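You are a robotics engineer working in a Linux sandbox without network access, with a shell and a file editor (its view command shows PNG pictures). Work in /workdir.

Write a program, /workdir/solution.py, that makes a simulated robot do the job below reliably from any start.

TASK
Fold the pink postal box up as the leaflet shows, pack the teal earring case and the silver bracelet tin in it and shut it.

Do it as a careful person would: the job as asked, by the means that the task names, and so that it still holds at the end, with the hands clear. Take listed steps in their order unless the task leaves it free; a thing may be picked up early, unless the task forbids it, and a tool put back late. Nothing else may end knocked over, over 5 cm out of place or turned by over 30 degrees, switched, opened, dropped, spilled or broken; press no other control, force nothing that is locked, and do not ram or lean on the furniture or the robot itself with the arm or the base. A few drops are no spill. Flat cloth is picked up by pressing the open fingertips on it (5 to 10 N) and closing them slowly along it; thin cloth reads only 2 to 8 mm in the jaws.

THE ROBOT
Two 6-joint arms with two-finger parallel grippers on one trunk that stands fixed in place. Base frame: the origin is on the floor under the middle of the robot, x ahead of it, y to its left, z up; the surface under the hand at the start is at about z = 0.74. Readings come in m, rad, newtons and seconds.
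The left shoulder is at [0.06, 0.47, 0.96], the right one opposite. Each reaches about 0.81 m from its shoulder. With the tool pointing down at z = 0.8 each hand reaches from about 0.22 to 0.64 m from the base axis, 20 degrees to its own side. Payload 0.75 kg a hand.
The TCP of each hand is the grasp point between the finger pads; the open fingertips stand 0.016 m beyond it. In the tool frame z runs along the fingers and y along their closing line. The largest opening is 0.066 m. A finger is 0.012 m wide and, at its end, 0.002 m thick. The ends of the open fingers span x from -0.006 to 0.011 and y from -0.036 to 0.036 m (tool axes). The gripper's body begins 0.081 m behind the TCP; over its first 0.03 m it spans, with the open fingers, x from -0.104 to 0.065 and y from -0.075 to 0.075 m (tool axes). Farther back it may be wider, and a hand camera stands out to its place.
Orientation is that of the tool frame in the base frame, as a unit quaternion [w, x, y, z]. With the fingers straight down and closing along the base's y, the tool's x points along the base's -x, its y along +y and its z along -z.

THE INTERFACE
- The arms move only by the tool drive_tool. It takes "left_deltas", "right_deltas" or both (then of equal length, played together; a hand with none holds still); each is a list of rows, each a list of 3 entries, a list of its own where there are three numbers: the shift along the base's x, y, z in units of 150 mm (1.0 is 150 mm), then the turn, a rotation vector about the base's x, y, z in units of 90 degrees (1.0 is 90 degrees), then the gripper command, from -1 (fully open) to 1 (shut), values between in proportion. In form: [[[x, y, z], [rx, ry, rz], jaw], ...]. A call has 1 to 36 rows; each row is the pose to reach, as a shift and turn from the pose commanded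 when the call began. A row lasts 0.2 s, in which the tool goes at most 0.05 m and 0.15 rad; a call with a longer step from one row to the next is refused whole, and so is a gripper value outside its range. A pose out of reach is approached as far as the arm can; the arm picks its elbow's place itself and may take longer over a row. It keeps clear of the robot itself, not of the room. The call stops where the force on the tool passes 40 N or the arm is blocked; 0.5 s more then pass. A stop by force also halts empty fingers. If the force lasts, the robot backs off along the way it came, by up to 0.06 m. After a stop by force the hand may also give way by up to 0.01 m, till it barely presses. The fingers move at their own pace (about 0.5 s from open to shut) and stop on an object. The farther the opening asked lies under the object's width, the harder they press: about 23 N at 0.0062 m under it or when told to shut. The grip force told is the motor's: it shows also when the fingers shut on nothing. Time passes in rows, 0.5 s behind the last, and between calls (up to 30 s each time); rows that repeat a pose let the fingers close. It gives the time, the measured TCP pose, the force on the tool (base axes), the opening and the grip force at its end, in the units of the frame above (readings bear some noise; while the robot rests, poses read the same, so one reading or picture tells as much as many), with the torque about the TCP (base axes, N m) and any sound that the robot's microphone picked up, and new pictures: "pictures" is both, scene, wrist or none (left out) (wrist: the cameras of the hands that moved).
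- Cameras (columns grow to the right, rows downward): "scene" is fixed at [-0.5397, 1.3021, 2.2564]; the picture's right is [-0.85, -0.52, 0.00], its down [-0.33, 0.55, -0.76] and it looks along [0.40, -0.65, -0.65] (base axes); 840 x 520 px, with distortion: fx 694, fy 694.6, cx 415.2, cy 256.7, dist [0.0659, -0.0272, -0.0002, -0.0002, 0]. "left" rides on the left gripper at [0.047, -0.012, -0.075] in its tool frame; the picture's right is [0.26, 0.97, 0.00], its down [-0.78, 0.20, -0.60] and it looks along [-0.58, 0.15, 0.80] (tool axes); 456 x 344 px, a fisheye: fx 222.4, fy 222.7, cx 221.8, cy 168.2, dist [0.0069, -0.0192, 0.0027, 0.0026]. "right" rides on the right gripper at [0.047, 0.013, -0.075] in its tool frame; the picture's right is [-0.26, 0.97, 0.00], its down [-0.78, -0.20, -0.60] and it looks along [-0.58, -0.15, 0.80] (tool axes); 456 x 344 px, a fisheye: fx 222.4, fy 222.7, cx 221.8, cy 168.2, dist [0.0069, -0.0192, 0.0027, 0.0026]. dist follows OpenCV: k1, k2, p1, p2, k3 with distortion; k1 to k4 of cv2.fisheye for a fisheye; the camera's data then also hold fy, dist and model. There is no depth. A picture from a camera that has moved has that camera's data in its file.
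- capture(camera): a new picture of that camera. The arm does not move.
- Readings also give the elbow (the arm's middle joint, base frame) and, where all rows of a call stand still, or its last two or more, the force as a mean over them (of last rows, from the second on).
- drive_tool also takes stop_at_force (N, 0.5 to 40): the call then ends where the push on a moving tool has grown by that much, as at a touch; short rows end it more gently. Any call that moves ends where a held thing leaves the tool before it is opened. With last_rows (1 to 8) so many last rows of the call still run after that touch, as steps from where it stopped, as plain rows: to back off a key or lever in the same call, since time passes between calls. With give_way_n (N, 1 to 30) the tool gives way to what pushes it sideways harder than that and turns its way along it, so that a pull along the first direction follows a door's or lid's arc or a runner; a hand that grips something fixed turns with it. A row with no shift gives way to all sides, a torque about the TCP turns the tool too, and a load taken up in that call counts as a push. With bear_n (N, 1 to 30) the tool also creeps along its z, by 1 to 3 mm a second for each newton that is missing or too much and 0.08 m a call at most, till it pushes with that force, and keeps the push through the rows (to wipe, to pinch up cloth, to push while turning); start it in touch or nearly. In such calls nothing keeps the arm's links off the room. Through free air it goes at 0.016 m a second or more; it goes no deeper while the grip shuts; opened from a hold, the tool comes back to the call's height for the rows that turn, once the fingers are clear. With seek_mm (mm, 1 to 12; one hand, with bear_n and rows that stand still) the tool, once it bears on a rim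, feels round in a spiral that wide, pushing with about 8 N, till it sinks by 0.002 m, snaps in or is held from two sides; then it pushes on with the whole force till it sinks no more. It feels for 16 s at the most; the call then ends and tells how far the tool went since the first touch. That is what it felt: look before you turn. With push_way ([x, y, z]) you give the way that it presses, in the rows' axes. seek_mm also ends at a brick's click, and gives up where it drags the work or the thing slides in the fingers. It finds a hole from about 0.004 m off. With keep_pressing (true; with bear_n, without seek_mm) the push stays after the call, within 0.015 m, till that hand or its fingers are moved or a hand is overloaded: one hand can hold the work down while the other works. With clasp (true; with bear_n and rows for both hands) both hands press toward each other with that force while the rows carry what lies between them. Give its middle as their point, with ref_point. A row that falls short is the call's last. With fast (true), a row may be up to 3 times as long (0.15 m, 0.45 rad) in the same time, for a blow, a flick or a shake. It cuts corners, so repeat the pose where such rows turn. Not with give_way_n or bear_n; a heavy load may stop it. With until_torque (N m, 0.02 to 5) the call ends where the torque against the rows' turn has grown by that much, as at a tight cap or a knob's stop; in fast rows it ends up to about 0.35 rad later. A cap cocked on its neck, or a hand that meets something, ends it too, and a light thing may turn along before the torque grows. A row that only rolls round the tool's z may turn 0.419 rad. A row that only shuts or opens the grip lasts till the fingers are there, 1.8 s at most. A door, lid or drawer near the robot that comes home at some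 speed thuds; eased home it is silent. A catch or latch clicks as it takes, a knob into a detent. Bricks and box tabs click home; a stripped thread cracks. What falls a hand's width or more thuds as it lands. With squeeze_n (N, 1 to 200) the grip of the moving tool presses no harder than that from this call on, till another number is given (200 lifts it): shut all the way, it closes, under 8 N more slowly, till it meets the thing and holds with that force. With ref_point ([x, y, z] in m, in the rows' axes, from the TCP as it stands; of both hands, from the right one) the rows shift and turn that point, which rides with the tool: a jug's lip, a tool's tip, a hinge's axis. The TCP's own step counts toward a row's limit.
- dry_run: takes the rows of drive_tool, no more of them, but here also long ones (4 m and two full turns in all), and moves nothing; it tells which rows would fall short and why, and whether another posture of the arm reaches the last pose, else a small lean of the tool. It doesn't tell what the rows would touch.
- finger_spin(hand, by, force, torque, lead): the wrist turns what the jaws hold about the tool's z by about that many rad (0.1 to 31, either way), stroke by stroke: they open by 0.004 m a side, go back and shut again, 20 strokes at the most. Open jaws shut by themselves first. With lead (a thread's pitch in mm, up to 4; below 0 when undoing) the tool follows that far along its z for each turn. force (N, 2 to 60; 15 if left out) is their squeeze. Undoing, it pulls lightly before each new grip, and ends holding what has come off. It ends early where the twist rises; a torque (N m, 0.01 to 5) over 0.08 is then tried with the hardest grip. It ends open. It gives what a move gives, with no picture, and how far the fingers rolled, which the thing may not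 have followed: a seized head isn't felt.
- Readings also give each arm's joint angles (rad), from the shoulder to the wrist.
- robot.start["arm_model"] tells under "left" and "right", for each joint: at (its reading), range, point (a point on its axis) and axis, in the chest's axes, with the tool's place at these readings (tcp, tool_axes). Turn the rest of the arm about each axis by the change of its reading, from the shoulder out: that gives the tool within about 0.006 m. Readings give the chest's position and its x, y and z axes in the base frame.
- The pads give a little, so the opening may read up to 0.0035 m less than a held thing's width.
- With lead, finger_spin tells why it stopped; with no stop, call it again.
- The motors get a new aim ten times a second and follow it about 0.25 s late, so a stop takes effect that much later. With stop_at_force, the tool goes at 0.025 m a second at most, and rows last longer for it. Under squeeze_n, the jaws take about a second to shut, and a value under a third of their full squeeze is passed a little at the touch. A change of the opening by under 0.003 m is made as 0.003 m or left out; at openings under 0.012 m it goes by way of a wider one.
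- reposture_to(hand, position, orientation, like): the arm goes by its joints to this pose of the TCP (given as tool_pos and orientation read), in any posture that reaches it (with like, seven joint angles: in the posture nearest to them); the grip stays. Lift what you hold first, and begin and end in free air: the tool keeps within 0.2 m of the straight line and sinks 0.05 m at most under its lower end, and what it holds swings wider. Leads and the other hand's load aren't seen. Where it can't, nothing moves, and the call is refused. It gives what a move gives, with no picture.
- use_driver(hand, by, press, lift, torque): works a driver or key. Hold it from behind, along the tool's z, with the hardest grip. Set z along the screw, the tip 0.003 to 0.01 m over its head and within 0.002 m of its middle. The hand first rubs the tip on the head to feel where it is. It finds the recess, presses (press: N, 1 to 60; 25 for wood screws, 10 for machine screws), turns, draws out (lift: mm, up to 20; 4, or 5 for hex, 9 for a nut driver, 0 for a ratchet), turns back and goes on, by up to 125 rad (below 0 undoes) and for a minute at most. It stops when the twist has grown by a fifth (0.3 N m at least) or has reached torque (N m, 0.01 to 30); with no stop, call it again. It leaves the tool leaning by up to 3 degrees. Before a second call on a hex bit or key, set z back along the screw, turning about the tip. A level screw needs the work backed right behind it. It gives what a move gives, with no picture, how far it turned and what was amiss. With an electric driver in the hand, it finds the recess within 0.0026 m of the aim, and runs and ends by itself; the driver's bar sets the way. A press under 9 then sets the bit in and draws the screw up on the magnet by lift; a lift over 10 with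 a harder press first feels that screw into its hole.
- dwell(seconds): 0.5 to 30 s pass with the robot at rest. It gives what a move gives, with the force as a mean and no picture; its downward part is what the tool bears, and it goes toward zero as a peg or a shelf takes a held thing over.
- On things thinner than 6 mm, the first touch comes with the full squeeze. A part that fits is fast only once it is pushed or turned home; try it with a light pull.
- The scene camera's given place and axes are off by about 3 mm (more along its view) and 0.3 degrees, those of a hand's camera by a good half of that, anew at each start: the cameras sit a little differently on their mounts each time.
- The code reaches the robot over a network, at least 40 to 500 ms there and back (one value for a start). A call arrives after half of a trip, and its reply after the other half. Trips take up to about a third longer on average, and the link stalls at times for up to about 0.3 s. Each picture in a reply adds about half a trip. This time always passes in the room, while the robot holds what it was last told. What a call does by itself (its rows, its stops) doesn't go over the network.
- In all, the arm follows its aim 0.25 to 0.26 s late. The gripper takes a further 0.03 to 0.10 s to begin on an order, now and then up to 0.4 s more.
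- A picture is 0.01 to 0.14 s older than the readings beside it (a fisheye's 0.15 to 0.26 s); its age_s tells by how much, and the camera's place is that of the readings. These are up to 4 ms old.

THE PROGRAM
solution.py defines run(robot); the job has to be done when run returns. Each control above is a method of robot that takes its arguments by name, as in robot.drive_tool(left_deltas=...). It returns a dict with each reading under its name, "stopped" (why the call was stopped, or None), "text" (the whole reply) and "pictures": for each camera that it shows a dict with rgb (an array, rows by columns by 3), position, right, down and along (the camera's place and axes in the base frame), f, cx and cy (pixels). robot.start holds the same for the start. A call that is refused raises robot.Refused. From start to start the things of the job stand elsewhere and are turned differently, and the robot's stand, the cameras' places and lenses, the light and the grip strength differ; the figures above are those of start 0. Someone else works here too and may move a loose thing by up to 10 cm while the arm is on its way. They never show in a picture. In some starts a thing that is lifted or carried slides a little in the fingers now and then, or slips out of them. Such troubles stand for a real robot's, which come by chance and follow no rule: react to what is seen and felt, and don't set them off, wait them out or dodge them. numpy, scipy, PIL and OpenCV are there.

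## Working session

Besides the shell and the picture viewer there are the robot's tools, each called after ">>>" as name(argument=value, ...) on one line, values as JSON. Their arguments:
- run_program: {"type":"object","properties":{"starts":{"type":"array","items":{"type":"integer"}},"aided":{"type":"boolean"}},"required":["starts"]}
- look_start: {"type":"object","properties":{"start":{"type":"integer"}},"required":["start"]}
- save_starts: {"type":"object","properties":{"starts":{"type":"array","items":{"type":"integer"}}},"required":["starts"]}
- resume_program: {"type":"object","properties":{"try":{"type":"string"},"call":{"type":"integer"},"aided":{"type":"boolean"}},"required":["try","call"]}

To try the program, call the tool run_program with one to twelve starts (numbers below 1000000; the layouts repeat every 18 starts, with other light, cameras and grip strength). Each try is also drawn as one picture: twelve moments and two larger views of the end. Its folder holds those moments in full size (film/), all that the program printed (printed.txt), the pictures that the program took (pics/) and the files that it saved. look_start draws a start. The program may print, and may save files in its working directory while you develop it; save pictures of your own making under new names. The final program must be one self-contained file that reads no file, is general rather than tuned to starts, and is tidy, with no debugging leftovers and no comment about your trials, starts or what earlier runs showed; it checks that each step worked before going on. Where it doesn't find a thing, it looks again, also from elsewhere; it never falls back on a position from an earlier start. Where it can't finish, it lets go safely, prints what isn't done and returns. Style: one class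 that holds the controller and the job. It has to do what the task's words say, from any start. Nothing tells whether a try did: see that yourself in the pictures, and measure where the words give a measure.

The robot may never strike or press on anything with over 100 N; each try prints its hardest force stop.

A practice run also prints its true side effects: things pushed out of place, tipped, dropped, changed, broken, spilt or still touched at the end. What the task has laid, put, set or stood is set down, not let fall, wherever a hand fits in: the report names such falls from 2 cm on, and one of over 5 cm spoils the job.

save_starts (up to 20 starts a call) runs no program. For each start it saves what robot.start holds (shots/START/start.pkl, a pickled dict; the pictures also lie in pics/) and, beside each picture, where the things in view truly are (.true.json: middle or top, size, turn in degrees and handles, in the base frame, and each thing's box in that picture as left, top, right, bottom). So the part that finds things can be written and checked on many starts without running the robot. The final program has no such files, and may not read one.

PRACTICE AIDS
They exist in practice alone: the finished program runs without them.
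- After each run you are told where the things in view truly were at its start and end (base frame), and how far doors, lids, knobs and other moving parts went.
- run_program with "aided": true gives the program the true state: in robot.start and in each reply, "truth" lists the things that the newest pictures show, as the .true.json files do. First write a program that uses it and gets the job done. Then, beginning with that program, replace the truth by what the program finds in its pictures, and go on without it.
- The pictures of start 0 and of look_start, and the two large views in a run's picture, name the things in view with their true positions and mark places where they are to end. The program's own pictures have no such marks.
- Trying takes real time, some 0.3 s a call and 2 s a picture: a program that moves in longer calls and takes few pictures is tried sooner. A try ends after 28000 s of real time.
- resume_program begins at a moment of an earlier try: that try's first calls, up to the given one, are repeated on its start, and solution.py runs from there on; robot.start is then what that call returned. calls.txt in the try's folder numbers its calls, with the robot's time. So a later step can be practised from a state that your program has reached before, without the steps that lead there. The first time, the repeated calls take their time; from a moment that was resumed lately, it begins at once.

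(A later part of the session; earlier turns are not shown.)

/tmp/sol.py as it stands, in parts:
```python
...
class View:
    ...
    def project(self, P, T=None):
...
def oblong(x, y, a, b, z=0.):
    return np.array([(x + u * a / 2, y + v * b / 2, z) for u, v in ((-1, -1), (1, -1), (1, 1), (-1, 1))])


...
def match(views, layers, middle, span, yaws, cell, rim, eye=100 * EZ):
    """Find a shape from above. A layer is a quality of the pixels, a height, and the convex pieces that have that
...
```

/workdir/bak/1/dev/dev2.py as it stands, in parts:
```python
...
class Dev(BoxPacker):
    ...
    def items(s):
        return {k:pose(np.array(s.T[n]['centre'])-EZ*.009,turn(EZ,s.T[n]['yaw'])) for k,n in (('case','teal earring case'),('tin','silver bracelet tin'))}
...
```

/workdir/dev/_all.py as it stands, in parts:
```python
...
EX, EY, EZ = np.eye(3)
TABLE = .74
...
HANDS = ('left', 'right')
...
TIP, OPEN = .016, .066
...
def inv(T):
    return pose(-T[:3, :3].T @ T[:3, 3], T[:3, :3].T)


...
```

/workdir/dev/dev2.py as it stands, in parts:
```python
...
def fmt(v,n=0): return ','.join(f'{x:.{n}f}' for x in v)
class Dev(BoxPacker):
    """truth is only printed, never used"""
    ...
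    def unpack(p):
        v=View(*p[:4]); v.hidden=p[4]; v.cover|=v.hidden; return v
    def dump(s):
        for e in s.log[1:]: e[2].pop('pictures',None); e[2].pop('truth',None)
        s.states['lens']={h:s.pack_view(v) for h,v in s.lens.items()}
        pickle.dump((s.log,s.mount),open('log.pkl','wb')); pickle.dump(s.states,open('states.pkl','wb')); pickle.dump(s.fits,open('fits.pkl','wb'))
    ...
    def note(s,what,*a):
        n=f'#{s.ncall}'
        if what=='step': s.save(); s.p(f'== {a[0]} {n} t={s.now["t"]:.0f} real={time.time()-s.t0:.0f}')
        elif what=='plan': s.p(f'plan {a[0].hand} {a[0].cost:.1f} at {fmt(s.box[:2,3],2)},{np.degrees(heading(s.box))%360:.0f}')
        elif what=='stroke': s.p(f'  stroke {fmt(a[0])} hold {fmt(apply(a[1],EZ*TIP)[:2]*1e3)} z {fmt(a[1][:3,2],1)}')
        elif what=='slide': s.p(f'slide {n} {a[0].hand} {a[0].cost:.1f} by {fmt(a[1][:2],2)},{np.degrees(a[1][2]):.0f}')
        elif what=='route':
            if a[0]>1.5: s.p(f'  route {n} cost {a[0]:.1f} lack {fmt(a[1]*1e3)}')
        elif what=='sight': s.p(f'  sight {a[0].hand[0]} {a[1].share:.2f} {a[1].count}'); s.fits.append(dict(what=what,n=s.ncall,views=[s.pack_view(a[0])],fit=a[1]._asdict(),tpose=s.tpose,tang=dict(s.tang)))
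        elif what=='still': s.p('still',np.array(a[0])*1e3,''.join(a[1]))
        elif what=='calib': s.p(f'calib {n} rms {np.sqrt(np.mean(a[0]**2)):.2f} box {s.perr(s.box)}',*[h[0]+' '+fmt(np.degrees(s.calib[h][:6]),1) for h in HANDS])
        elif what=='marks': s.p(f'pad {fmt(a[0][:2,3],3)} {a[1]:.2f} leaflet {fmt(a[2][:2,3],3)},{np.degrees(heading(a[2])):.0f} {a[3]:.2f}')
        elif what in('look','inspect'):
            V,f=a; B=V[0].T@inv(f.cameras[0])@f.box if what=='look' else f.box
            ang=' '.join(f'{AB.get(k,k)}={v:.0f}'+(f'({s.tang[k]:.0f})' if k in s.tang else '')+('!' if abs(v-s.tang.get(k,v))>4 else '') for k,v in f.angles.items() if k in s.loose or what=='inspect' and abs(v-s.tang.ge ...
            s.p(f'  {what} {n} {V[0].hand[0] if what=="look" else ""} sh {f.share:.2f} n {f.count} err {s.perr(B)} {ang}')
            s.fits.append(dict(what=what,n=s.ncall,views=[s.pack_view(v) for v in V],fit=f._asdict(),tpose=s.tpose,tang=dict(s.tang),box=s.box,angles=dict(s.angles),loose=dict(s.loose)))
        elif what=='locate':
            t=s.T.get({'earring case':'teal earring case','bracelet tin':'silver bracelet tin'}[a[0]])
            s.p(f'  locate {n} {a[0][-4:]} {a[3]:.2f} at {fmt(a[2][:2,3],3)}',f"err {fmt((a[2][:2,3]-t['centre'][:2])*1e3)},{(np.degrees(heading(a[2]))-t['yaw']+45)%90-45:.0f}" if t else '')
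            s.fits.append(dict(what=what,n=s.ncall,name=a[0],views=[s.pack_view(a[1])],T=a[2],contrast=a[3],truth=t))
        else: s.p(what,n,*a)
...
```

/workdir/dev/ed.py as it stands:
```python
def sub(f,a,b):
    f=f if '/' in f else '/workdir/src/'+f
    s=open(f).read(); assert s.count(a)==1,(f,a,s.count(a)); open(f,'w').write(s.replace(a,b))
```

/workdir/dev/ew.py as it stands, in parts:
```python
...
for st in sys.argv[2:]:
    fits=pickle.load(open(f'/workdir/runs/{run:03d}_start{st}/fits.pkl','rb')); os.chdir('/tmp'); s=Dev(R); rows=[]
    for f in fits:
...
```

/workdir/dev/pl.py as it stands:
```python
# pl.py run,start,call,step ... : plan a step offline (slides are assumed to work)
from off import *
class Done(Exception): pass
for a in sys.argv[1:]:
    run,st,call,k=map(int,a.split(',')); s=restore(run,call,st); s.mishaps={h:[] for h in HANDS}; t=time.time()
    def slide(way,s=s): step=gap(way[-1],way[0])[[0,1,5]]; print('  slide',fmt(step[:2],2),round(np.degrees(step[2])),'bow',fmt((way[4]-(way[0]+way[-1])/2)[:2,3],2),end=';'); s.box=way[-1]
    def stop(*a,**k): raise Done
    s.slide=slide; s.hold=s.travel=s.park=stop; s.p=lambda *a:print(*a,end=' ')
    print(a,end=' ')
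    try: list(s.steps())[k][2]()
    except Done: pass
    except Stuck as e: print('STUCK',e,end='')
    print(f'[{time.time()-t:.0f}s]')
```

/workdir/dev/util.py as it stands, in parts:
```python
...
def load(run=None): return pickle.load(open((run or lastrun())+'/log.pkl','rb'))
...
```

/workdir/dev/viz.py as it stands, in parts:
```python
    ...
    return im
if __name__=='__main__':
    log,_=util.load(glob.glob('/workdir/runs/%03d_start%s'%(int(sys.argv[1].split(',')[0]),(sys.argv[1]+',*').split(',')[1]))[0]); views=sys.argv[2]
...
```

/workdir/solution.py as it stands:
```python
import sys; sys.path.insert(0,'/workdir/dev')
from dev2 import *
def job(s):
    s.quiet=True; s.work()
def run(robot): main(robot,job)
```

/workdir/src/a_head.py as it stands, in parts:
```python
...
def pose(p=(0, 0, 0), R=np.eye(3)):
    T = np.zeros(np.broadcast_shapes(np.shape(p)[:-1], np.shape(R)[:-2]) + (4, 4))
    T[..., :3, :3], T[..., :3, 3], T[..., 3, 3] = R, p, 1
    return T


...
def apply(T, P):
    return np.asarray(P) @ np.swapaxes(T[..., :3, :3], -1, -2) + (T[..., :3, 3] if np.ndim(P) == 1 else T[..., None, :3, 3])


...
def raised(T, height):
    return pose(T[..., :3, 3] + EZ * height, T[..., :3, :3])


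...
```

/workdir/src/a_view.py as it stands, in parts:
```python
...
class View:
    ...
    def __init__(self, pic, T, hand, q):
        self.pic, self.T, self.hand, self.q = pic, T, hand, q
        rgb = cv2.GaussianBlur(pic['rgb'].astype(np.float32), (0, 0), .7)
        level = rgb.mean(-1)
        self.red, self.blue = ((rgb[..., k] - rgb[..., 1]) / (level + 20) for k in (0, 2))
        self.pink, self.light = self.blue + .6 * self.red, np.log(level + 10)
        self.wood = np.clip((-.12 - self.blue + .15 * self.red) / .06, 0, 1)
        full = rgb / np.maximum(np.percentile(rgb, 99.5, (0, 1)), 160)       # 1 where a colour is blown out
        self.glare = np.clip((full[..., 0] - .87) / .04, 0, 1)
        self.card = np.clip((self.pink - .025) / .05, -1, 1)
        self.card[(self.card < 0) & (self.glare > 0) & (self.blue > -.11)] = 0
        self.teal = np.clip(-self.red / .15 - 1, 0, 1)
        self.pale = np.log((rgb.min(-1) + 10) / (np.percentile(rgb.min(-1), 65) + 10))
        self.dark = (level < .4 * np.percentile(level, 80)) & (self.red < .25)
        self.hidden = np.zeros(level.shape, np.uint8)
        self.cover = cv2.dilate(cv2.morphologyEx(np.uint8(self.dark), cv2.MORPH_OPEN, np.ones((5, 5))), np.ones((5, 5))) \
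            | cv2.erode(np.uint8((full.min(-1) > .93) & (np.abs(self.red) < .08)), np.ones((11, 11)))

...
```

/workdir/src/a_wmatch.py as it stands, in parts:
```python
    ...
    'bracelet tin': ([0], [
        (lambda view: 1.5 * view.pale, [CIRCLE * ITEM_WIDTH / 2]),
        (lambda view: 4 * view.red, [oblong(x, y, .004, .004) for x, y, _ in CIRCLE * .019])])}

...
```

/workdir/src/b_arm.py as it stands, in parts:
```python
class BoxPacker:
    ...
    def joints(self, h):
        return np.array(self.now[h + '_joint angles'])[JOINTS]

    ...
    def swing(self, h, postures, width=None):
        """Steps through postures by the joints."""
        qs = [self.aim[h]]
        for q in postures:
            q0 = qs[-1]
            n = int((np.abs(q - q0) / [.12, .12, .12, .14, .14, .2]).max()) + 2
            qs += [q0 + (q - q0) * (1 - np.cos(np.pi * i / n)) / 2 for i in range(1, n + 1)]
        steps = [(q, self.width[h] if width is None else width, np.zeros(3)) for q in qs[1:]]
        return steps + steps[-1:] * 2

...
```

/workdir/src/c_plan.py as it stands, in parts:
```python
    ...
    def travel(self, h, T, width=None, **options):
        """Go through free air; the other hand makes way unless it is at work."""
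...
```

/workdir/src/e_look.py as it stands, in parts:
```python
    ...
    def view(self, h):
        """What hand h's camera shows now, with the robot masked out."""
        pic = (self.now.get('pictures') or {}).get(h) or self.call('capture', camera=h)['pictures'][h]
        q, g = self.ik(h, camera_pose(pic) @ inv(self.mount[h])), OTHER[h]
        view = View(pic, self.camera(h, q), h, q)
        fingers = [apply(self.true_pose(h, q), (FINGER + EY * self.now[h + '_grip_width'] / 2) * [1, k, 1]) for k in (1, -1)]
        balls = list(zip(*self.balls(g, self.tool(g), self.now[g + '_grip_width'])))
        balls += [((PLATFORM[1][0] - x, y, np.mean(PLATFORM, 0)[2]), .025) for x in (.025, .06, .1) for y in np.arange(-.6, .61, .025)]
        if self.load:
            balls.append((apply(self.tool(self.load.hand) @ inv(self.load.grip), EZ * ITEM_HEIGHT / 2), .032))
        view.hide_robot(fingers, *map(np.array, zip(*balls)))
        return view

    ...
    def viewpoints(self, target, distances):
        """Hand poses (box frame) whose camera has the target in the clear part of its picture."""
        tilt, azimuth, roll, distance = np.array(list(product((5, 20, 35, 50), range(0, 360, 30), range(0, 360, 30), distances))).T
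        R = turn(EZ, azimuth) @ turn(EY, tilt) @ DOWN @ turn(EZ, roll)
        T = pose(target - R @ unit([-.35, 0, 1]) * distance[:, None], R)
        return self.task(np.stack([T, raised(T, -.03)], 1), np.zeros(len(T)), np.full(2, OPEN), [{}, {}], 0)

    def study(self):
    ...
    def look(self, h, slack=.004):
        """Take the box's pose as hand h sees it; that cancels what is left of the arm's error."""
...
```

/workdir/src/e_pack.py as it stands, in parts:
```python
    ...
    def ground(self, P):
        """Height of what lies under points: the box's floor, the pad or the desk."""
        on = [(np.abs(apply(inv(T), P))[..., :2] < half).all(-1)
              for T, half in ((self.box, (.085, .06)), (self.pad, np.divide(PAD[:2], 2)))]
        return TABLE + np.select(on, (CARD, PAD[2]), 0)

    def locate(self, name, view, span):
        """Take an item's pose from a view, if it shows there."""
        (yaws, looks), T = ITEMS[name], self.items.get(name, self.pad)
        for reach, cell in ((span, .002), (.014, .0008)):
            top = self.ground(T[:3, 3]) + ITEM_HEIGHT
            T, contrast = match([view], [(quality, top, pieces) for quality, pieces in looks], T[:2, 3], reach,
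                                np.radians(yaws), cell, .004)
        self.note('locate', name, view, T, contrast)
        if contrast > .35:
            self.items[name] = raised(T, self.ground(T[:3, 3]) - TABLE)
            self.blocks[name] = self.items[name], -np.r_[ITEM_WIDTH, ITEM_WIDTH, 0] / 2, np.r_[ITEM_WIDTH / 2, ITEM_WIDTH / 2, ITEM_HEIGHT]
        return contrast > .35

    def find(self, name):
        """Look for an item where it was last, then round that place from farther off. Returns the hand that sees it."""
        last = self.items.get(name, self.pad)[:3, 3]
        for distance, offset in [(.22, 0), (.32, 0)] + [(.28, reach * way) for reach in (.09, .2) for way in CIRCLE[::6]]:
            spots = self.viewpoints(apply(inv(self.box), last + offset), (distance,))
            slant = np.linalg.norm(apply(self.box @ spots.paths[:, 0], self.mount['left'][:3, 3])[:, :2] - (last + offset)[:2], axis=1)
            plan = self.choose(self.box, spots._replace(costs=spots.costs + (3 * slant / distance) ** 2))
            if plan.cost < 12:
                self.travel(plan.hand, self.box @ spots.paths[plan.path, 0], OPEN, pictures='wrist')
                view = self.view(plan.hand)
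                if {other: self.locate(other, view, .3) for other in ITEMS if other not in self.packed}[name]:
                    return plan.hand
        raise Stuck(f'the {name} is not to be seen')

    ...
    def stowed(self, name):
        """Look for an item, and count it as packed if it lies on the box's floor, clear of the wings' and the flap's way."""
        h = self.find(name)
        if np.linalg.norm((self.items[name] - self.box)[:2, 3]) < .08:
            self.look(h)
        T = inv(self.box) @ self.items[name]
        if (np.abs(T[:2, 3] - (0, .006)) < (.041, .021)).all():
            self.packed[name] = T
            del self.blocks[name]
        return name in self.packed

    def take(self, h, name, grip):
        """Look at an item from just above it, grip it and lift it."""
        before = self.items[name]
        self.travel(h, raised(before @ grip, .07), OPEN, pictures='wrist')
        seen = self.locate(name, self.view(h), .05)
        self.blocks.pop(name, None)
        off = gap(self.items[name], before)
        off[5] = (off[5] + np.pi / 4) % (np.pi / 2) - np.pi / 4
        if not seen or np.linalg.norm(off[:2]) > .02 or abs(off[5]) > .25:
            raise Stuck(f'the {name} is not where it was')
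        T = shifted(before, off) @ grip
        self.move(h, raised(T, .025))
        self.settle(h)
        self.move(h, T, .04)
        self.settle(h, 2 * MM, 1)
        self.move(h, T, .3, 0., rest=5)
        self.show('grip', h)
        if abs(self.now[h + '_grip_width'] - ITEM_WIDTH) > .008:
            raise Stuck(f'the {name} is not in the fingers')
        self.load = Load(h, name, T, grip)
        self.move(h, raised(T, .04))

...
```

View /workdir/pics/viz.png

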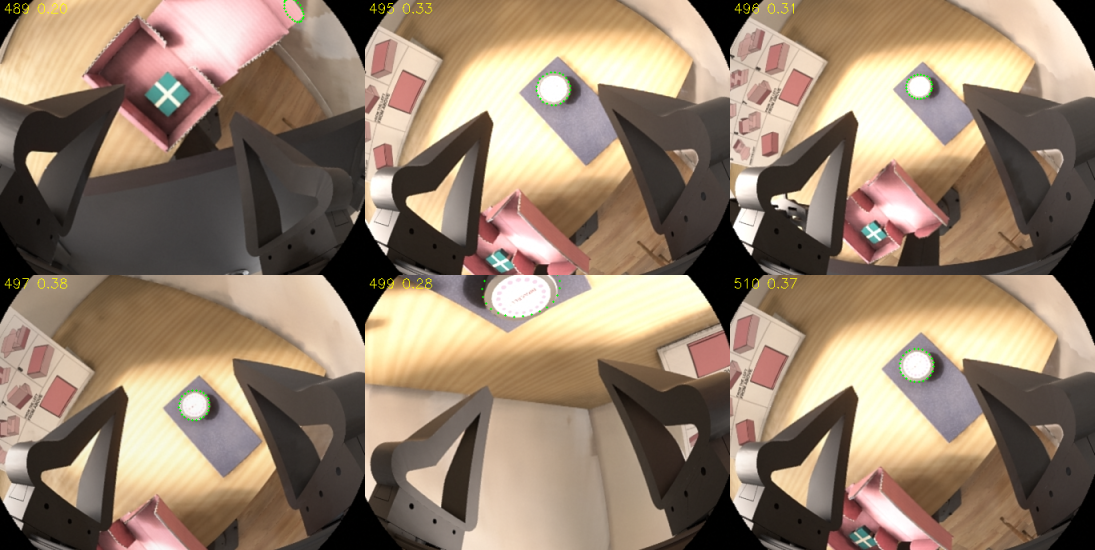

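```bash
cd /workdir && for k in " tin" "case"; do grep -h "locate.*$k" runs/101_*/detail.txt runs/09[013]_*/detail.txt runs/08[0-9]_*/detail.txt | grep err | python3 -c "
import sys,re
T=[];F=[]
for l in sys.stdin:
    w=l.split(); c=float(w[3]); e=[float(x) for x in w[-1].split(',')]
    (T if abs(e[0])<16 and abs(e[1])<16 else F).append(c)
print(len(T),sorted(T)[:14],len(F),sorted(F)[::-1][:14])"; done
```

```text
164 [0.21, 0.23, 0.28, 0.31, 0.33, 0.34, 0.35, 0.36, 0.37, 0.37, 0.38, 0.41, 0.41, 0.42] 28 [0.34, 0.34, 0.31, 0.31, 0.31, 0.28, 0.27, 0.27, 0.25, 0.23, 0.23, 0.23, 0.22, 0.22]
119 [0.53, 0.57, 0.57, 0.59, 0.59, 0.59, 0.6, 0.6, 0.6, 0.61, 0.62, 0.62, 0.63, 0.63] 1 [0.34]
```

```bash
cd /workdir/dev && cat > tin.py <<'EOF'
from dev2 import *
import util
if not os.path.exists('/tmp/tins.pkl'):
    S=[]
    for d in sorted(glob.glob('../runs/08[0-9]_*')+glob.glob('../runs/09[0-9]_*')+glob.glob('../runs/1[0-9][0-9]_*')):
        if os.path.exists(d+'/fits.pkl'):
            S+=[dict(f,run=d[8:]) for f in pickle.load(open(d+'/fits.pkl','rb')) if f['what']=='locate' and 'tin' in f['name'] and f['truth']]
    pickle.dump(S,open('/tmp/tins.pkl','wb'))
S=pickle.load(open('/tmp/tins.pkl','rb'))
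for f in S: f['ok']=np.abs(f['T'][:2,3]-f['truth']['centre'][:2]).max()<.016
def crop(f):
    v=Dev.unpack(f['views'][0]); im=v.pic['rgb'].copy(); U=v.project(apply(f['T'],CIRCLE*.028+EZ*.022)); c=U.mean(0); r=max(12,2.2*np.abs(U-c).max())
    for uv in U[::3]: cv2.circle(im,(int(uv[0]),int(uv[1])),0,(0,255,0),-1)
    im=cv2.warpAffine(im,np.array([[60/r,0,60-c[0]*60/r],[0,60/r,60-c[1]*60/r]]),(120,120))
    cv2.putText(im,f"{f['contrast']:.2f}",(2,12),0,.45,(255,255,0),1); return im
if __name__=='__main__':
    T=sorted([f for f in S if f['ok']],key=lambda f:f['contrast']); F=sorted([f for f in S if not f['ok']],key=lambda f:-f['contrast'])
    ims=[crop(f) for f in T[:18]+T[18::17][:9]+F[:18]]
    cv2.imwrite('../pics/viz.png',np.vstack([np.hstack(ims[i:i+9]) for i in range(0,45,9)])[...,::-1])
EOF
python3 tin.py
```

```text
(no output)
```

View /workdir/pics/viz.png

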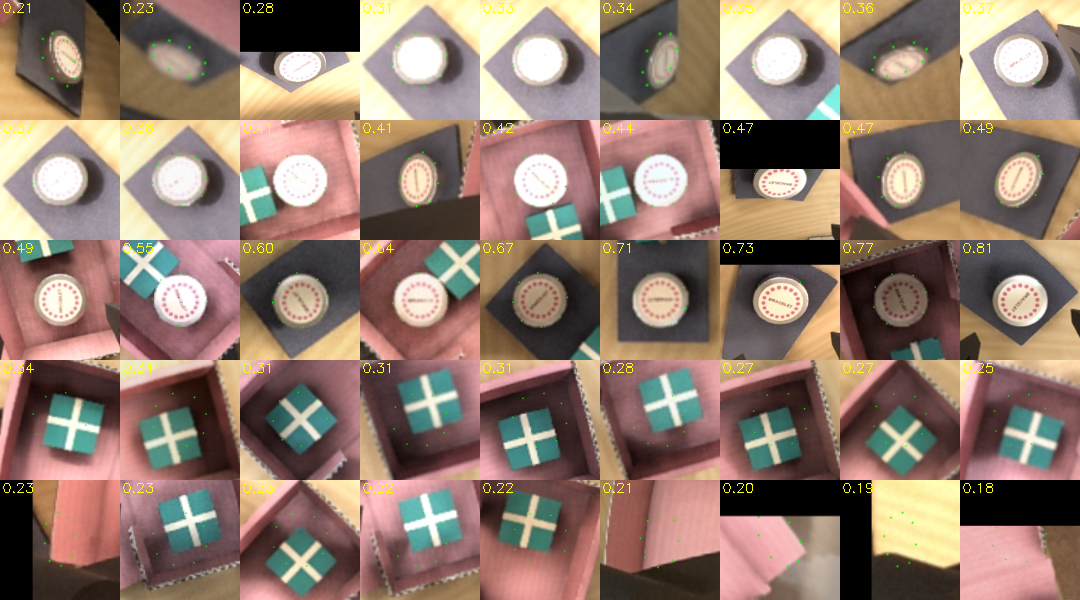

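```bash
cd /workdir/dev && cat > tin2.py <<'EOF'
from tin import *
disc=[CIRCLE*ITEM_WIDTH/2]; dots=[oblong(x, y, .004, .004) for x, y, _ in CIRCLE * .019]
V={'old':[(lambda v:1.5*v.pale,disc),(lambda v:4*v.red,dots)],
 'clip':[(lambda v:1.5*v.pale-v.teal,disc),(lambda v:4*np.maximum(v.red,0),dots)],
 'neutral':[(lambda v:1.5*v.pale-v.teal+np.exp(-(v.blue/.15)**2-(v.red/.2)**2)*np.clip(v.pale/.2,0,1)*.6,disc),(lambda v:4*np.maximum(v.red,0),dots)],
 'white':[(lambda v:1.5*v.pale-v.teal+.6*np.clip(v.pic['rgb'].min(-1)/np.percentile(v.pic['rgb'].min(-1),99.9)*8-7,0,1),disc),(lambda v:4*np.maximum(v.red,0),dots)],
}
T=sorted([f for f in S if f['ok']],key=lambda f:f['contrast']); F=[f for f in S if not f['ok']]
R={k:([],[]) for k in V}
for f in T[:30]+T[30::10]+F:
    v=Dev.unpack(f['views'][0]); c=np.array(f['truth']['centre']); top=c[2]+.009
    for k,looks in V.items():
        X=pose(f['T'][:3,3])
        for reach,cell in ((.3,.002),(.014,.0008)): X,con=match([v],[(q,top,p) for q,p in looks],X[:2,3],reach,[0],cell,.004)
        R[k][int(np.abs(X[:2,3]-c[:2]).max()>.016)].append(round(float(con),2))
for k,(a,b) in R.items(): print(k,len(a),sorted(a)[:14],len(b),sorted(b)[::-1][:8])
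EOF
python3 tin2.py
```

```text
old 44 [0.21, 0.23, 0.28, 0.31, 0.33, 0.34, 0.35, 0.36, 0.37, 0.37, 0.38, 0.41, 0.41, 0.42] 28 [0.35, 0.33, 0.31, 0.3, 0.3, 0.29, 0.29, 0.28]
clip 44 [0.21, 0.23, 0.28, 0.31, 0.33, 0.34, 0.35, 0.36, 0.37, 0.37, 0.38, 0.41, 0.41, 0.42] 28 [0.3, 0.28, 0.27, 0.27, 0.26, 0.25, 0.25, 0.24]
neutral 45 [0.23, 0.23, 0.32, 0.42, 0.43, 0.45, 0.47, 0.48, 0.52, 0.52, 0.54, 0.55, 0.55, 0.56] 27 [0.33, 0.3, 0.29, 0.28, 0.28, 0.27, 0.27, 0.27]
white 44 [0.23, 0.23, 0.34, 0.36, 0.4, 0.42, 0.45, 0.47, 0.48, 0.49, 0.5, 0.5, 0.5, 0.5] 28 [0.32, 0.3, 0.28, 0.27, 0.27, 0.26, 0.25, 0.25]
```

```bash
cd /workdir && cat > /tmp/x.py <<'EOF'
from ed import sub
sub('a_view.py', """        self.dark =""", """        self.white = np.exp(-(self.blue / .15) ** 2 - (self.red / .2) ** 2) * np.clip(self.pale / .2, 0, 1)
        self.dark =""")
sub('a_view.py', """(lambda view: 1.5 * view.pale, [CIRCLE""", """(lambda view: 1.5 * view.pale + .6 * view.white - view.teal, [CIRCLE""")
sub('a_view.py', """(lambda view: 4 * view.red, [""", """(lambda view: 4 * np.maximum(view.red, 0), [""")
sub('e_pack.py', """        if contrast > .35:
            self.items[name] = raised(T, self.ground(T[:3, 3]) - TABLE)
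            self.blocks[name] = self.items[name], -np.r_[ITEM_WIDTH, ITEM_WIDTH, 0] / 2, np.r_[ITEM_WIDTH / 2, ITEM_WIDTH / 2, ITEM_HEIGHT]
        return contrast > .35
""", """        if contrast < .37 or any(np.linalg.norm((self.box @ U - T)[:2, 3]) < .035 for U in self.packed.values()):
            return False
        self.items[name], half = raised(T, self.ground(T[:3, 3]) - TABLE), ITEM_WIDTH / 2 * (EX + EY)
        self.blocks[name] = self.items[name], -half, half + ITEM_HEIGHT * EZ
        return True
""")
sub('e_pack.py', """                view = self.view(plan.hand)
                if {other: self.locate(other, view, .3) for other in ITEMS if other not in self.packed}[name]:
                    return plan.hand
""", """                view = self.view(plan.hand)
                if self.locate(name, view, .3):
                    return plan.hand, view
""")
sub('e_pack.py', """        h = self.find(name)
        if np.linalg.norm((self.items[name] - self.box)[:2, 3]) < .08:
            self.look(h)
""", """        view = self.find(name)
        if np.linalg.norm((self.items[name] - self.box)[:2, 3]) < .08:
            self.look(view.hand)
        else:
            for other in ITEMS.keys() - {name, *self.packed}:
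                self.locate(other, view, .3)
""")
sub('e_pack.py', "return plan.hand, view", "return view")
sub('e_pack.py', "Returns the hand that sees it.", "Returns the view that shows it.")
sub('e_pack.py', "self.travel(h, raised(before @ grip, .07), OPEN, pictures='wrist')", "self.travel(h, raised(before @ grip @ pose(-.035 * EZ), .04), OPEN, pictures='wrist')")
# no card between the fingers of a looking hand; the fingers change their opening half way
sub('e_look.py', """        return self.task(np.stack([T, raised(T, -.03)], 1), np.zeros(len(T)), np.full(2, OPEN), [{}, {}], 0)
""", """        paths, widths = np.stack([T] + [raised(T, -.03)] * 3, 1), OPEN * np.array([1, 1, .55, .1])     # no card between the fingers
        task = self.task(paths, np.zeros(len(T)), widths, [{}] * 4, 0)
        return task._replace(paths=task.paths[:, :2], widths=widths[:2])
""")
sub('b_arm.py', """        steps = [(q, self.width[h] if width is None else width, np.zeros(3)) for q in qs[1:]]
""", """        steps = [(q, self.width[h] if width is None or i < len(qs) / 3 else width, np.zeros(3)) for i, q in enumerate(qs[1:], 1)]
""")
sub('b_arm.py', '''"""Steps through postures by the joints."""''', '''"""Steps through postures by the joints; the fingers take their new opening on the way."""''')
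EOF
PYTHONPATH=dev python3 /tmp/x.py; python3 - <<'EOF'
import sys; sys.path.insert(0,'dev')
from dev2 import *
log,_=pickle.load(open(f'runs/101_start53/log.pkl','rb'))
for name,_,r,x in log[1:]:
    if x['n'] in range(183,189) and name!='capture':
        B=x['tpose']; print(x['n'],name[:5],*[h[0]+' '+fmt(apply(inv(B)@x['tool'][h],EZ*TIP)*1e3)+' z '+fmt((inv(B)@x['tool'][h])[:3,2],1)+' F '+fmt(B[:3,:3].T@r[h+'_contact_force'])+f" w{r[h+'_grip_width']*1e3:.0f}" for h in HANDS])
EOF
```

```text
183 drive l 52,-1,2 z -0.1,0.1,-1.0 F -0,5,14 w0 r -74,16,43 z 0.1,-0.3,-1.0 F -1,-2,-3 w3
184 drive l 52,-1,1 z -0.1,0.1,-1.0 F -0,4,13 w0 r -44,56,45 z 0.3,-0.0,-0.9 F 12,3,-4 w2
185 drive l 53,-0,2 z -0.1,0.1,-1.0 F -1,4,13 w0 r -73,16,43 z 0.1,-0.3,-1.0 F -2,-0,-4 w3
186 drive l 52,-0,2 z -0.1,0.1,-1.0 F 0,3,14 w0 r -43,57,44 z 0.3,0.0,-0.9 F 12,4,-3 w2
187 drive l 52,-0,2 z -0.1,0.1,-1.0 F -0,4,16 w0 r -43,56,48 z 0.3,-0.0,-1.0 F -9,-1,-2 w2
188 repos l 52,0,3 z -0.1,0.1,-1.0 F 2,7,0 w0 r -43,56,49 z 0.3,-0.0,-1.0 F -11,-3,1 w2Traceback (most recent call last):
  File "/tmp/x.py", line 4, in <module>
    sub('a_view.py', """(lambda view: 1.5 * view.pale, [CIRCLE""", """(lambda view: 1.5 * view.pale + .6 * view.white - view.teal, [CIRCLE""")
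    ~~~^^^^^^^^^^^^^^^^^^^^^^^^^^^^^^^^^^^^^^^^^^^^^^^^^^^^^^^^^^^^^^^^^^^^^^^^^^^^^^^^^^^^^^^^^^^^^^^^^^^^^^^^^^^^^^^^^^^^^^^^^^^^^^^^^^^^^^^
  File "/workdir/dev/ed.py", line 3, in sub
    s=open(f).read(); assert s.count(a)==1,(f,a,s.count(a)); open(f,'w').write(s.replace(a,b))
                             ^^^^^^^^^^^^^
AssertionError: ('/workdir/src/a_view.py', '(lambda view: 1.5 * view.pale, [CIRCLE', 0)
```

```bash
cd /workdir && sed -i '2,3d' /tmp/x.py && sed -i "s/^sub('a_view.py'/sub('a_wmatch.py'/" /tmp/x.py && head -3 /tmp/x.py | cut -c1-80 && PYTHONPATH=dev python3 /tmp/x.py; grep -n "self.white" src/*.py | cut -c1-80; cd dev; python3 pl.py 101,42,471,12 2>&1 | tail -3; grep "^==" ../runs/101_start42/detail.txt | tail -5
```

```text
from ed import sub
sub('a_wmatch.py', """(lambda view: 1.5 * view.pale, [CIRCLE""", """(lambda view
sub('a_wmatch.py', """(lambda view: 4 * view.red, [""", """(lambda view: 4 * np.
src/a_view.py:72:        self.white = np.exp(-(self.blue / .15) ** 2 - (self.red
    st=pickle.load(open(f+'/states.pkl','rb')); s.__dict__.update(pickle.loads(st[call])); s.now={k:v for k,v in s.now.items() if k!='pictures'}
                                                                               ~~^^^^^^
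KeyError: 471
== raising the back wall #441 t=1245 real=786
== packing the earring case #469 t=1328 real=829
== packing the bracelet tin #493 t=1403 real=856
== packing the bracelet tin #509 t=1453 real=874
== shutting the lid #532 t=1518 real=900
```

```bash
cd /workdir && cat dev/assemble.py; grep -n '.\{126,\}' src/*.py | grep -v "self.note\|self.show" | wc -l;  grep -n '.\{121,\}' src/*.py | grep -v "self.note\|self.show" | wc -l; which black yapf autopep8 ruff pyflakes flake8; python3 -c "import pyflakes" ; grep -n '.\{121,\}' src/*.py | grep -v "self.note\|self.show" | sed 's/^src.//' | cut -c1-200
```

```text
import glob,re,sys
src=''.join(open(f).read() for f in sorted(glob.glob('/workdir/src/*.py')))
src=re.sub(r'^ *self\.(show|note)\(.*\)\n','',src,flags=re.M)
open(sys.argv[1] if len(sys.argv)>1 else '/workdir/solution.py','w').write(src)
compile(src,'s','exec'); print(src.count('\n'),'lines')
42
74
a_head.py:68:           ('front ear', 'side', (116, -58.2), (0, -1), [(143, -58.2), (89, -58.2), (89, -117), (134, -117), (143, -103)]),
a_head.py:111:    return np.asarray(P) @ np.swapaxes(T[..., :3, :3], -1, -2) + (T[..., :3, 3] if np.ndim(P) == 1 else T[..., None, :3, 3])
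a_head.py:213:        P = np.stack(np.broadcast_arrays(out + self.offset[0], place + station, up + self.offset[1]), -1) + depth * R[..., 2]
a_view.py:75:        self.cover = cv2.dilate(cv2.morphologyEx(np.uint8(self.dark), cv2.MORPH_OPEN, np.ones((5, 5))), np.ones((5, 5))) \
a_view.py:79:        slope = sum(k * np.hypot(*np.gradient(cv2.GaussianBlur(a, (0, 0), 1))) for a, k in ((self.light, 8), (self.blue, 25)))
a_view.py:108:        self.hidden = cv2.dilate(self.hidden | (np.hypot(u - self.pic['cx'], v - self.pic['cy']) > 222), np.ones((7, 7)))
a_view.py:119:        """The box's edges that show from T: rim numbers, points, pixels, normals in the picture, and which end the pink."""
a_view.py:142:        """The edges that show and their panels, and how far they shift with the box's x, y, yaw, its angles and the camera's pose."""
a_view.py:146:        bends = -(np.cross(P[:, None] - frames[1:, :3, 3], g[:, None]) * frames[1:, :3, 1]).sum(2) * MOVED_BY[RIM_PANEL[i]]
a_view.py:147:        return RIM_PANEL[i], uv, normal, ends, np.c_[g[:, :2], np.cross(P - middle, g)[:, 2], bends], -np.c_[g, np.cross(P - T[:3, 3], g)]
a_wmatch.py:18:    size = int((max(np.hypot(*piece[:, :2].T).max() + piece[:, 2].max() for *_, pieces in layers for piece in pieces) + rim) / cell) + 1
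a_wmatch.py:35:            score = score + cv2.matchTemplate(image, np.float32(inside / max(inside.sum(), 1) - ring / max(ring.sum(), 1)), cv2.TM_CCORR)
b_arm.py:95:            return np.r_[gap(self.true_pose(h, q) @ pose(EZ * TIP), T @ pose(EZ * TIP)) / np.repeat([.001, .03], 3), 3 * (q - start)]
b_arm.py:150:            reply = self.send({h: (rows + rows[-1:] * n)[:n] for h, rows in tracks.items()}, **(options if last else {}))
b_arm.py:191:        steps = [(q, self.width[h] if width is None or i < len(qs) / 3 else width, np.zeros(3)) for i, q in enumerate(qs[1:], 1)]
b_arm.py:198:                if self.call('reposture_to', hand=h, position=T[:3, 3].tolist(), like=np.insert(self.ik(h, T), 2, 0).tolist(),
c_plan.py:48:        return self.task(T[:, None], spot[:, 2] + (grid[:, 1] / 55) ** 2, np.zeros(1), states, .012)._replace(presses=True)
c_plan.py:85:                    + self.crowding(h, box @ task.paths[top], task.widths, g, box @ partner.paths[fair, -1], partner.widths[-1])
c_plan.py:120:            return min(sum(costs(g, slid(self.box, step), t).min() for g, t in zip((h, OTHER[h], OTHER[h]), few)) for h in task.hands)
c_plan.py:136:            excess = np.maximum(excess, min(cost - guess[k], 6) * np.exp(-(((steps[likely] - steps[i]) / [.05, .07, .3]) ** 2).sum(1)))
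c_plan.py:144:            way = self.better_place(min(plan.cost, 14), task, partners) if plan.cost > max(3, 1 + 2 * len(partners)) else None
c_plan.py:155:        """Steps through free air to a posture, round the box and the other arm, and the room they lack beside that arm."""
c_plan.py:164:        for extra, via in enumerate([[]] + [[drawn(here, *d), drawn(goal, *d)] for d in ((.05, .03), (.1, .12), (.16, .05))]
c_plan.py:169:            d = np.array([self.room_clearance(P, r), card_clearance(apply(inv(self.box), P), r, self.angles) - .03 * bool(self.load),
d_fold.py:9:        task = self.task(np.stack([way[0] for way in ways], 1), stroke.costs, np.array([way[1] for way in ways]), states, touching)
d_fold.py:46:        ways = [stroke.at(-3.4 if wall == 'front' else 35 / np.tan(np.radians(self.angles[wall])), 42, finger=0, depth=16)[0]
d_fold.py:89:        self.run_stroke(h, [stroke.arc(a, edge, force + a / 30, min(a / 6, 2.2), 1.5) for a in np.linspace(0, peak, 16)], .04, 0)
d_fold.py:109:        h = self.begin(stroke, [lambda a=a: stroke.arc(a, length - 12 if a > angles[0] else length + 18) for a in angles],
d_fold.py:113:        self.loose.update({name: (0, 110)}, **{ear: (-45, 0) for ear in LINKS if PANELS[ear][0] == name and 'ear' in ear})
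d_fold.py:115:        self.run_stroke(h, [stroke.arc(low + a, length - under) for a, under in ((0, 3), (10, 7), (22, 11), (36, 15))], .04, 0)
d_fold.py:130:        self.run_stroke(h, [stroke.arc(peak + lead, length - 12)] * 8 + over[::-1] + [stroke.arc(50, length + 20), stroke.arc(70, length + 60)], .12, 0)
d_fold.py:148:                       [{name: a} for a in [*marks, goal]], .06, [(x, y, 0) for x in (-50, -25, 0, 25, 50) for y in (-30, 0, 30)], 16)
d_fold.py:167:        h = self.begin(stroke, [partial(stroke.arc, 0, 78), partial(stroke.arc, 66, 66)], [{}, {'top': 66}], .08, FLOOR_BACK, 26, 1)
d_fold.py:189:            return stroke.at(radius * np.cos(np.radians(angle)), radius * np.sin(np.radians(angle)), ramp, width, finger=-1)
d_fold.py:194:            lead = [partial(behind, *p) for p in ((low, reach + 30, 37, 0), (low + 1, reach + 11, 37, 0), (low + 8, reach + 4, 39, 0))]
d_fold.py:195:            lead += [partial(behind, a, r, 44, np.clip(a - 30, 0, 48)) for a, r in np.linspace((low + 20, reach - 2), (100, reach - 13), 7)]
d_fold.py:199:            lead = [partial(stroke.at, *p) for p in ((115, 30, 45, 56), (52, 29, 45, 58), (42, 31, 45, 52), (33, 36, 45, 46), (18, 45, 42, 48))]
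d_fold.py:201:        roll = [partial(stroke.at, *p) for p in ((2, 47, 35, 50), (2, 48, 35, 39), (2, 52, 38, 26), (2, 43, 36, 25, (0, -6)),
d_fold.py:257:        self.run_stroke(h, [stroke.at(*p) for p in ((4, 16, 0, 28), (4, 32, 2, 52), (6, 46, 19, 60), (30, 50, 40, 66), (70, 60, 40, 66), (75, 110, 30, 66))], .07, 0)
d_fold.py:262:            if self.clicks < 2 and np.linalg.norm(self.now[h + '_contact_force']) < 30 and self.tool(h)[2, 3] > T[2, 3] - .007:
e_look.py:13:        fingers = [apply(self.true_pose(h, q), (FINGER + EY * self.now[h + '_grip_width'] / 2) * [1, k, 1]) for k in (1, -1)]
e_look.py:15:        balls += [((PLATFORM[1][0] - x, y, np.mean(PLATFORM, 0)[2]), .025) for x in (.025, .06, .1) for y in np.arange(-.6, .61, .025)]
e_look.py:48:        rim = [piece for k in (-.5, .5) for piece in (oblong(k * DESK[0], 0, .008, DESK[1]), oblong(0, k * DESK[1], DESK[0], .008))]
e_look.py:49:        return match(views, [(View.edginess, TABLE, rim)], (.6, 0), (.25, .45), np.radians(np.arange(-60, 61)), .007, .025)
e_look.py:58:                aims = {h: pose((x, -SIDE[h] * y, 1.1), turn(EZ, -SIDE[h] * yaw) @ turn(-EY, tilt) @ DOWN) for h in HANDS}
e_look.py:61:            self.box, contrast = self.match_box(views, self.angles, (.45, 0), (.3, .55), np.radians(np.arange(0, 360, 5)), .008)
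e_look.py:84:        corners = [apply(self.box, oblong(0, 0, .19, .14)), apply(self.box, np.outer((-.13, .17), EY)), apply(self.pad, oblong(0, 0, *PAD[:2]))]
e_look.py:95:        tilt, azimuth, roll, distance = np.array(list(product((5, 20, 35, 50), range(0, 360, 30), range(0, 360, 30), distances))).T
e_look.py:98:        paths, widths = np.stack([T] + [raised(T, -.03)] * 3, 1), OPEN * np.array([1, 1, .55, .1])     # no card between the fingers
e_look.py:133:        fit = max((fit_box([view], box, self.angles, doubt) for box in (self.box, self.match_near(view, self.angles, .05, 9))),
e_look.py:150:            return dict(zip(HANDS, (x * scale)[:40].reshape(2, 20))), [slid(box, s) for (box, _), s in zip(self.sightings, steps)]
e_look.py:155:                                         for box, (_, group) in zip(boxes, self.sightings) for view, seen, weight in group])
e_look.py:164:        angles = [12 if name in loose else 2 if self.angles[name] and name not in self.locked else .01 for name in LINKS]
e_look.py:171:                best = max(best, fit_box(views, best.box, {**best.angles, name: guess}, doubt), key=lambda fit: fit.score)
e_look.py:184:                fit = self.try_angles(views, best, name, -30 * ('ear' in name), 100, self.doubt(slack, [name, *moved, *self.loose], len(views)))
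e_look.py:199:            if other.share > fit.share + .15 and other.score > fit.score + 25 and np.linalg.norm(gap(other.box, self.box)) > .015 \
e_look.py:241:                                   for view in views for angles in (self.angles, self.former)], key=lambda fit: fit.score)
e_pack.py:25:        """Look for an item where it was last, then round that place from farther off. Returns the view that shows it."""
e_pack.py:27:        for distance, offset in [(.22, 0), (.32, 0)] + [(.28, reach * way) for reach in (.09, .2) for way in CIRCLE[::6]]:
e_pack.py:29:            slant = np.linalg.norm(apply(self.box @ spots.paths[:, 0], self.mount['left'][:3, 3])[:, :2] - (last + offset)[:2], axis=1)
e_pack.py:47:        self.blocks['pad'] = T, low - .01 * EZ, np.r_[high[:2], -.005]      # sunk, it keeps the box off but not the fingers
e_pack.py:65:        beside = [-np.sign(T[0, 3]) * np.clip(ITEM_WIDTH + .011 - abs(T[0, 3]), BERTH, .046) for T in self.packed.values()]
e_pack.py:80:        self.set_down(h, self.box @ put.paths[path, 1], grips[j], abs(lean[k] - lean[j]), self.box[:3, 0] * (np.sign(x) * BERTH - x))
e_pack.py:86:        task = self.task(np.concatenate([task.paths, pose(goal - start) @ task.paths], 1), task.costs, np.zeros(2), [{}, {}], .012)
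e_pack.py:92:        self.move(plan.hand, self.box @ task.paths[plan.path, 1], .02, push=self.box[:3, :3] @ (2 * unit(goal - start) - 4 * EZ))
e_pack.py:96:        """Look for an item, and count it as packed if it lies on the box's floor, clear of the wings' and the flap's way."""
e_shut.py:44:        tuck = self.stroke_task(tucker, [tucker.at(3, 50, 50), aside(), aloft(), on_flap(44, 35, **half, flap=flap - 12),
e_shut.py:46:        plan = self.arrange(push, tuck._replace(coupling=((pusher.grid[push.picks, :1] + tucker.grid[tuck.picks, 0]) / 10) ** 2))
f_job.py:13:        paths = pose([(.01 * EZ - .04 * T[:3, 2], .06 * (EZ - T[:3, 2]))] + [(shift / 3, shift) for shift in shifts]) @ T
f_job.py:17:            + self.crowding(h, paths.reshape(-1, 1, 4, 4), width, g, self.tool(g)[None], self.width[g]).reshape(-1, 2) / 2 \
f_job.py:81:        for (_, mark), (ear, least, goal, first) in product(far[::-1], (('back ear', 82, 90, 163), ('front ear', 78, 85, 155))):
f_job.py:89:            yield 'raising a wing', reaches(88, 'wing' + mark), partial(self.fold_flap, 'wing' + mark, [20 * k], spots, 95, 167)
f_job.py:91:        yield 'raising the flap', reaches(42, 'flap'), partial(self.fold_flap, 'flap', (-30, -15, 0, 15, 30), spots, 52, 104)
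f_job.py:95:        yield 'shutting the lid', reaches(176, 'back', 'lid'), lambda: self.press_lid() if reaches(160, 'back', 'lid')() else self.shut()which: no black in (/usr/local/sbin:/usr/local/bin:/usr/sbin:/usr/bin:/sbin:/bin)
which: no yapf in (/usr/local/sbin:/usr/local/bin:/usr/sbin:/usr/bin:/sbin:/bin)
which: no autopep8 in (/usr/local/sbin:/usr/local/bin:/usr/sbin:/usr/bin:/sbin:/bin)
which: no ruff in (/usr/local/sbin:/usr/local/bin:/usr/sbin:/usr/bin:/sbin:/bin)
which: no pyflakes in (/usr/local/sbin:/usr/local/bin:/usr/sbin:/usr/bin:/sbin:/bin)
which: no flake8 in (/usr/local/sbin:/usr/local/bin:/usr/sbin:/usr/bin:/sbin:/bin)
Traceback (most recent call last):
  File "<string>", line 1, in <module>
    import pyflakes
ModuleNotFoundError: No module named 'pyflakes'
```

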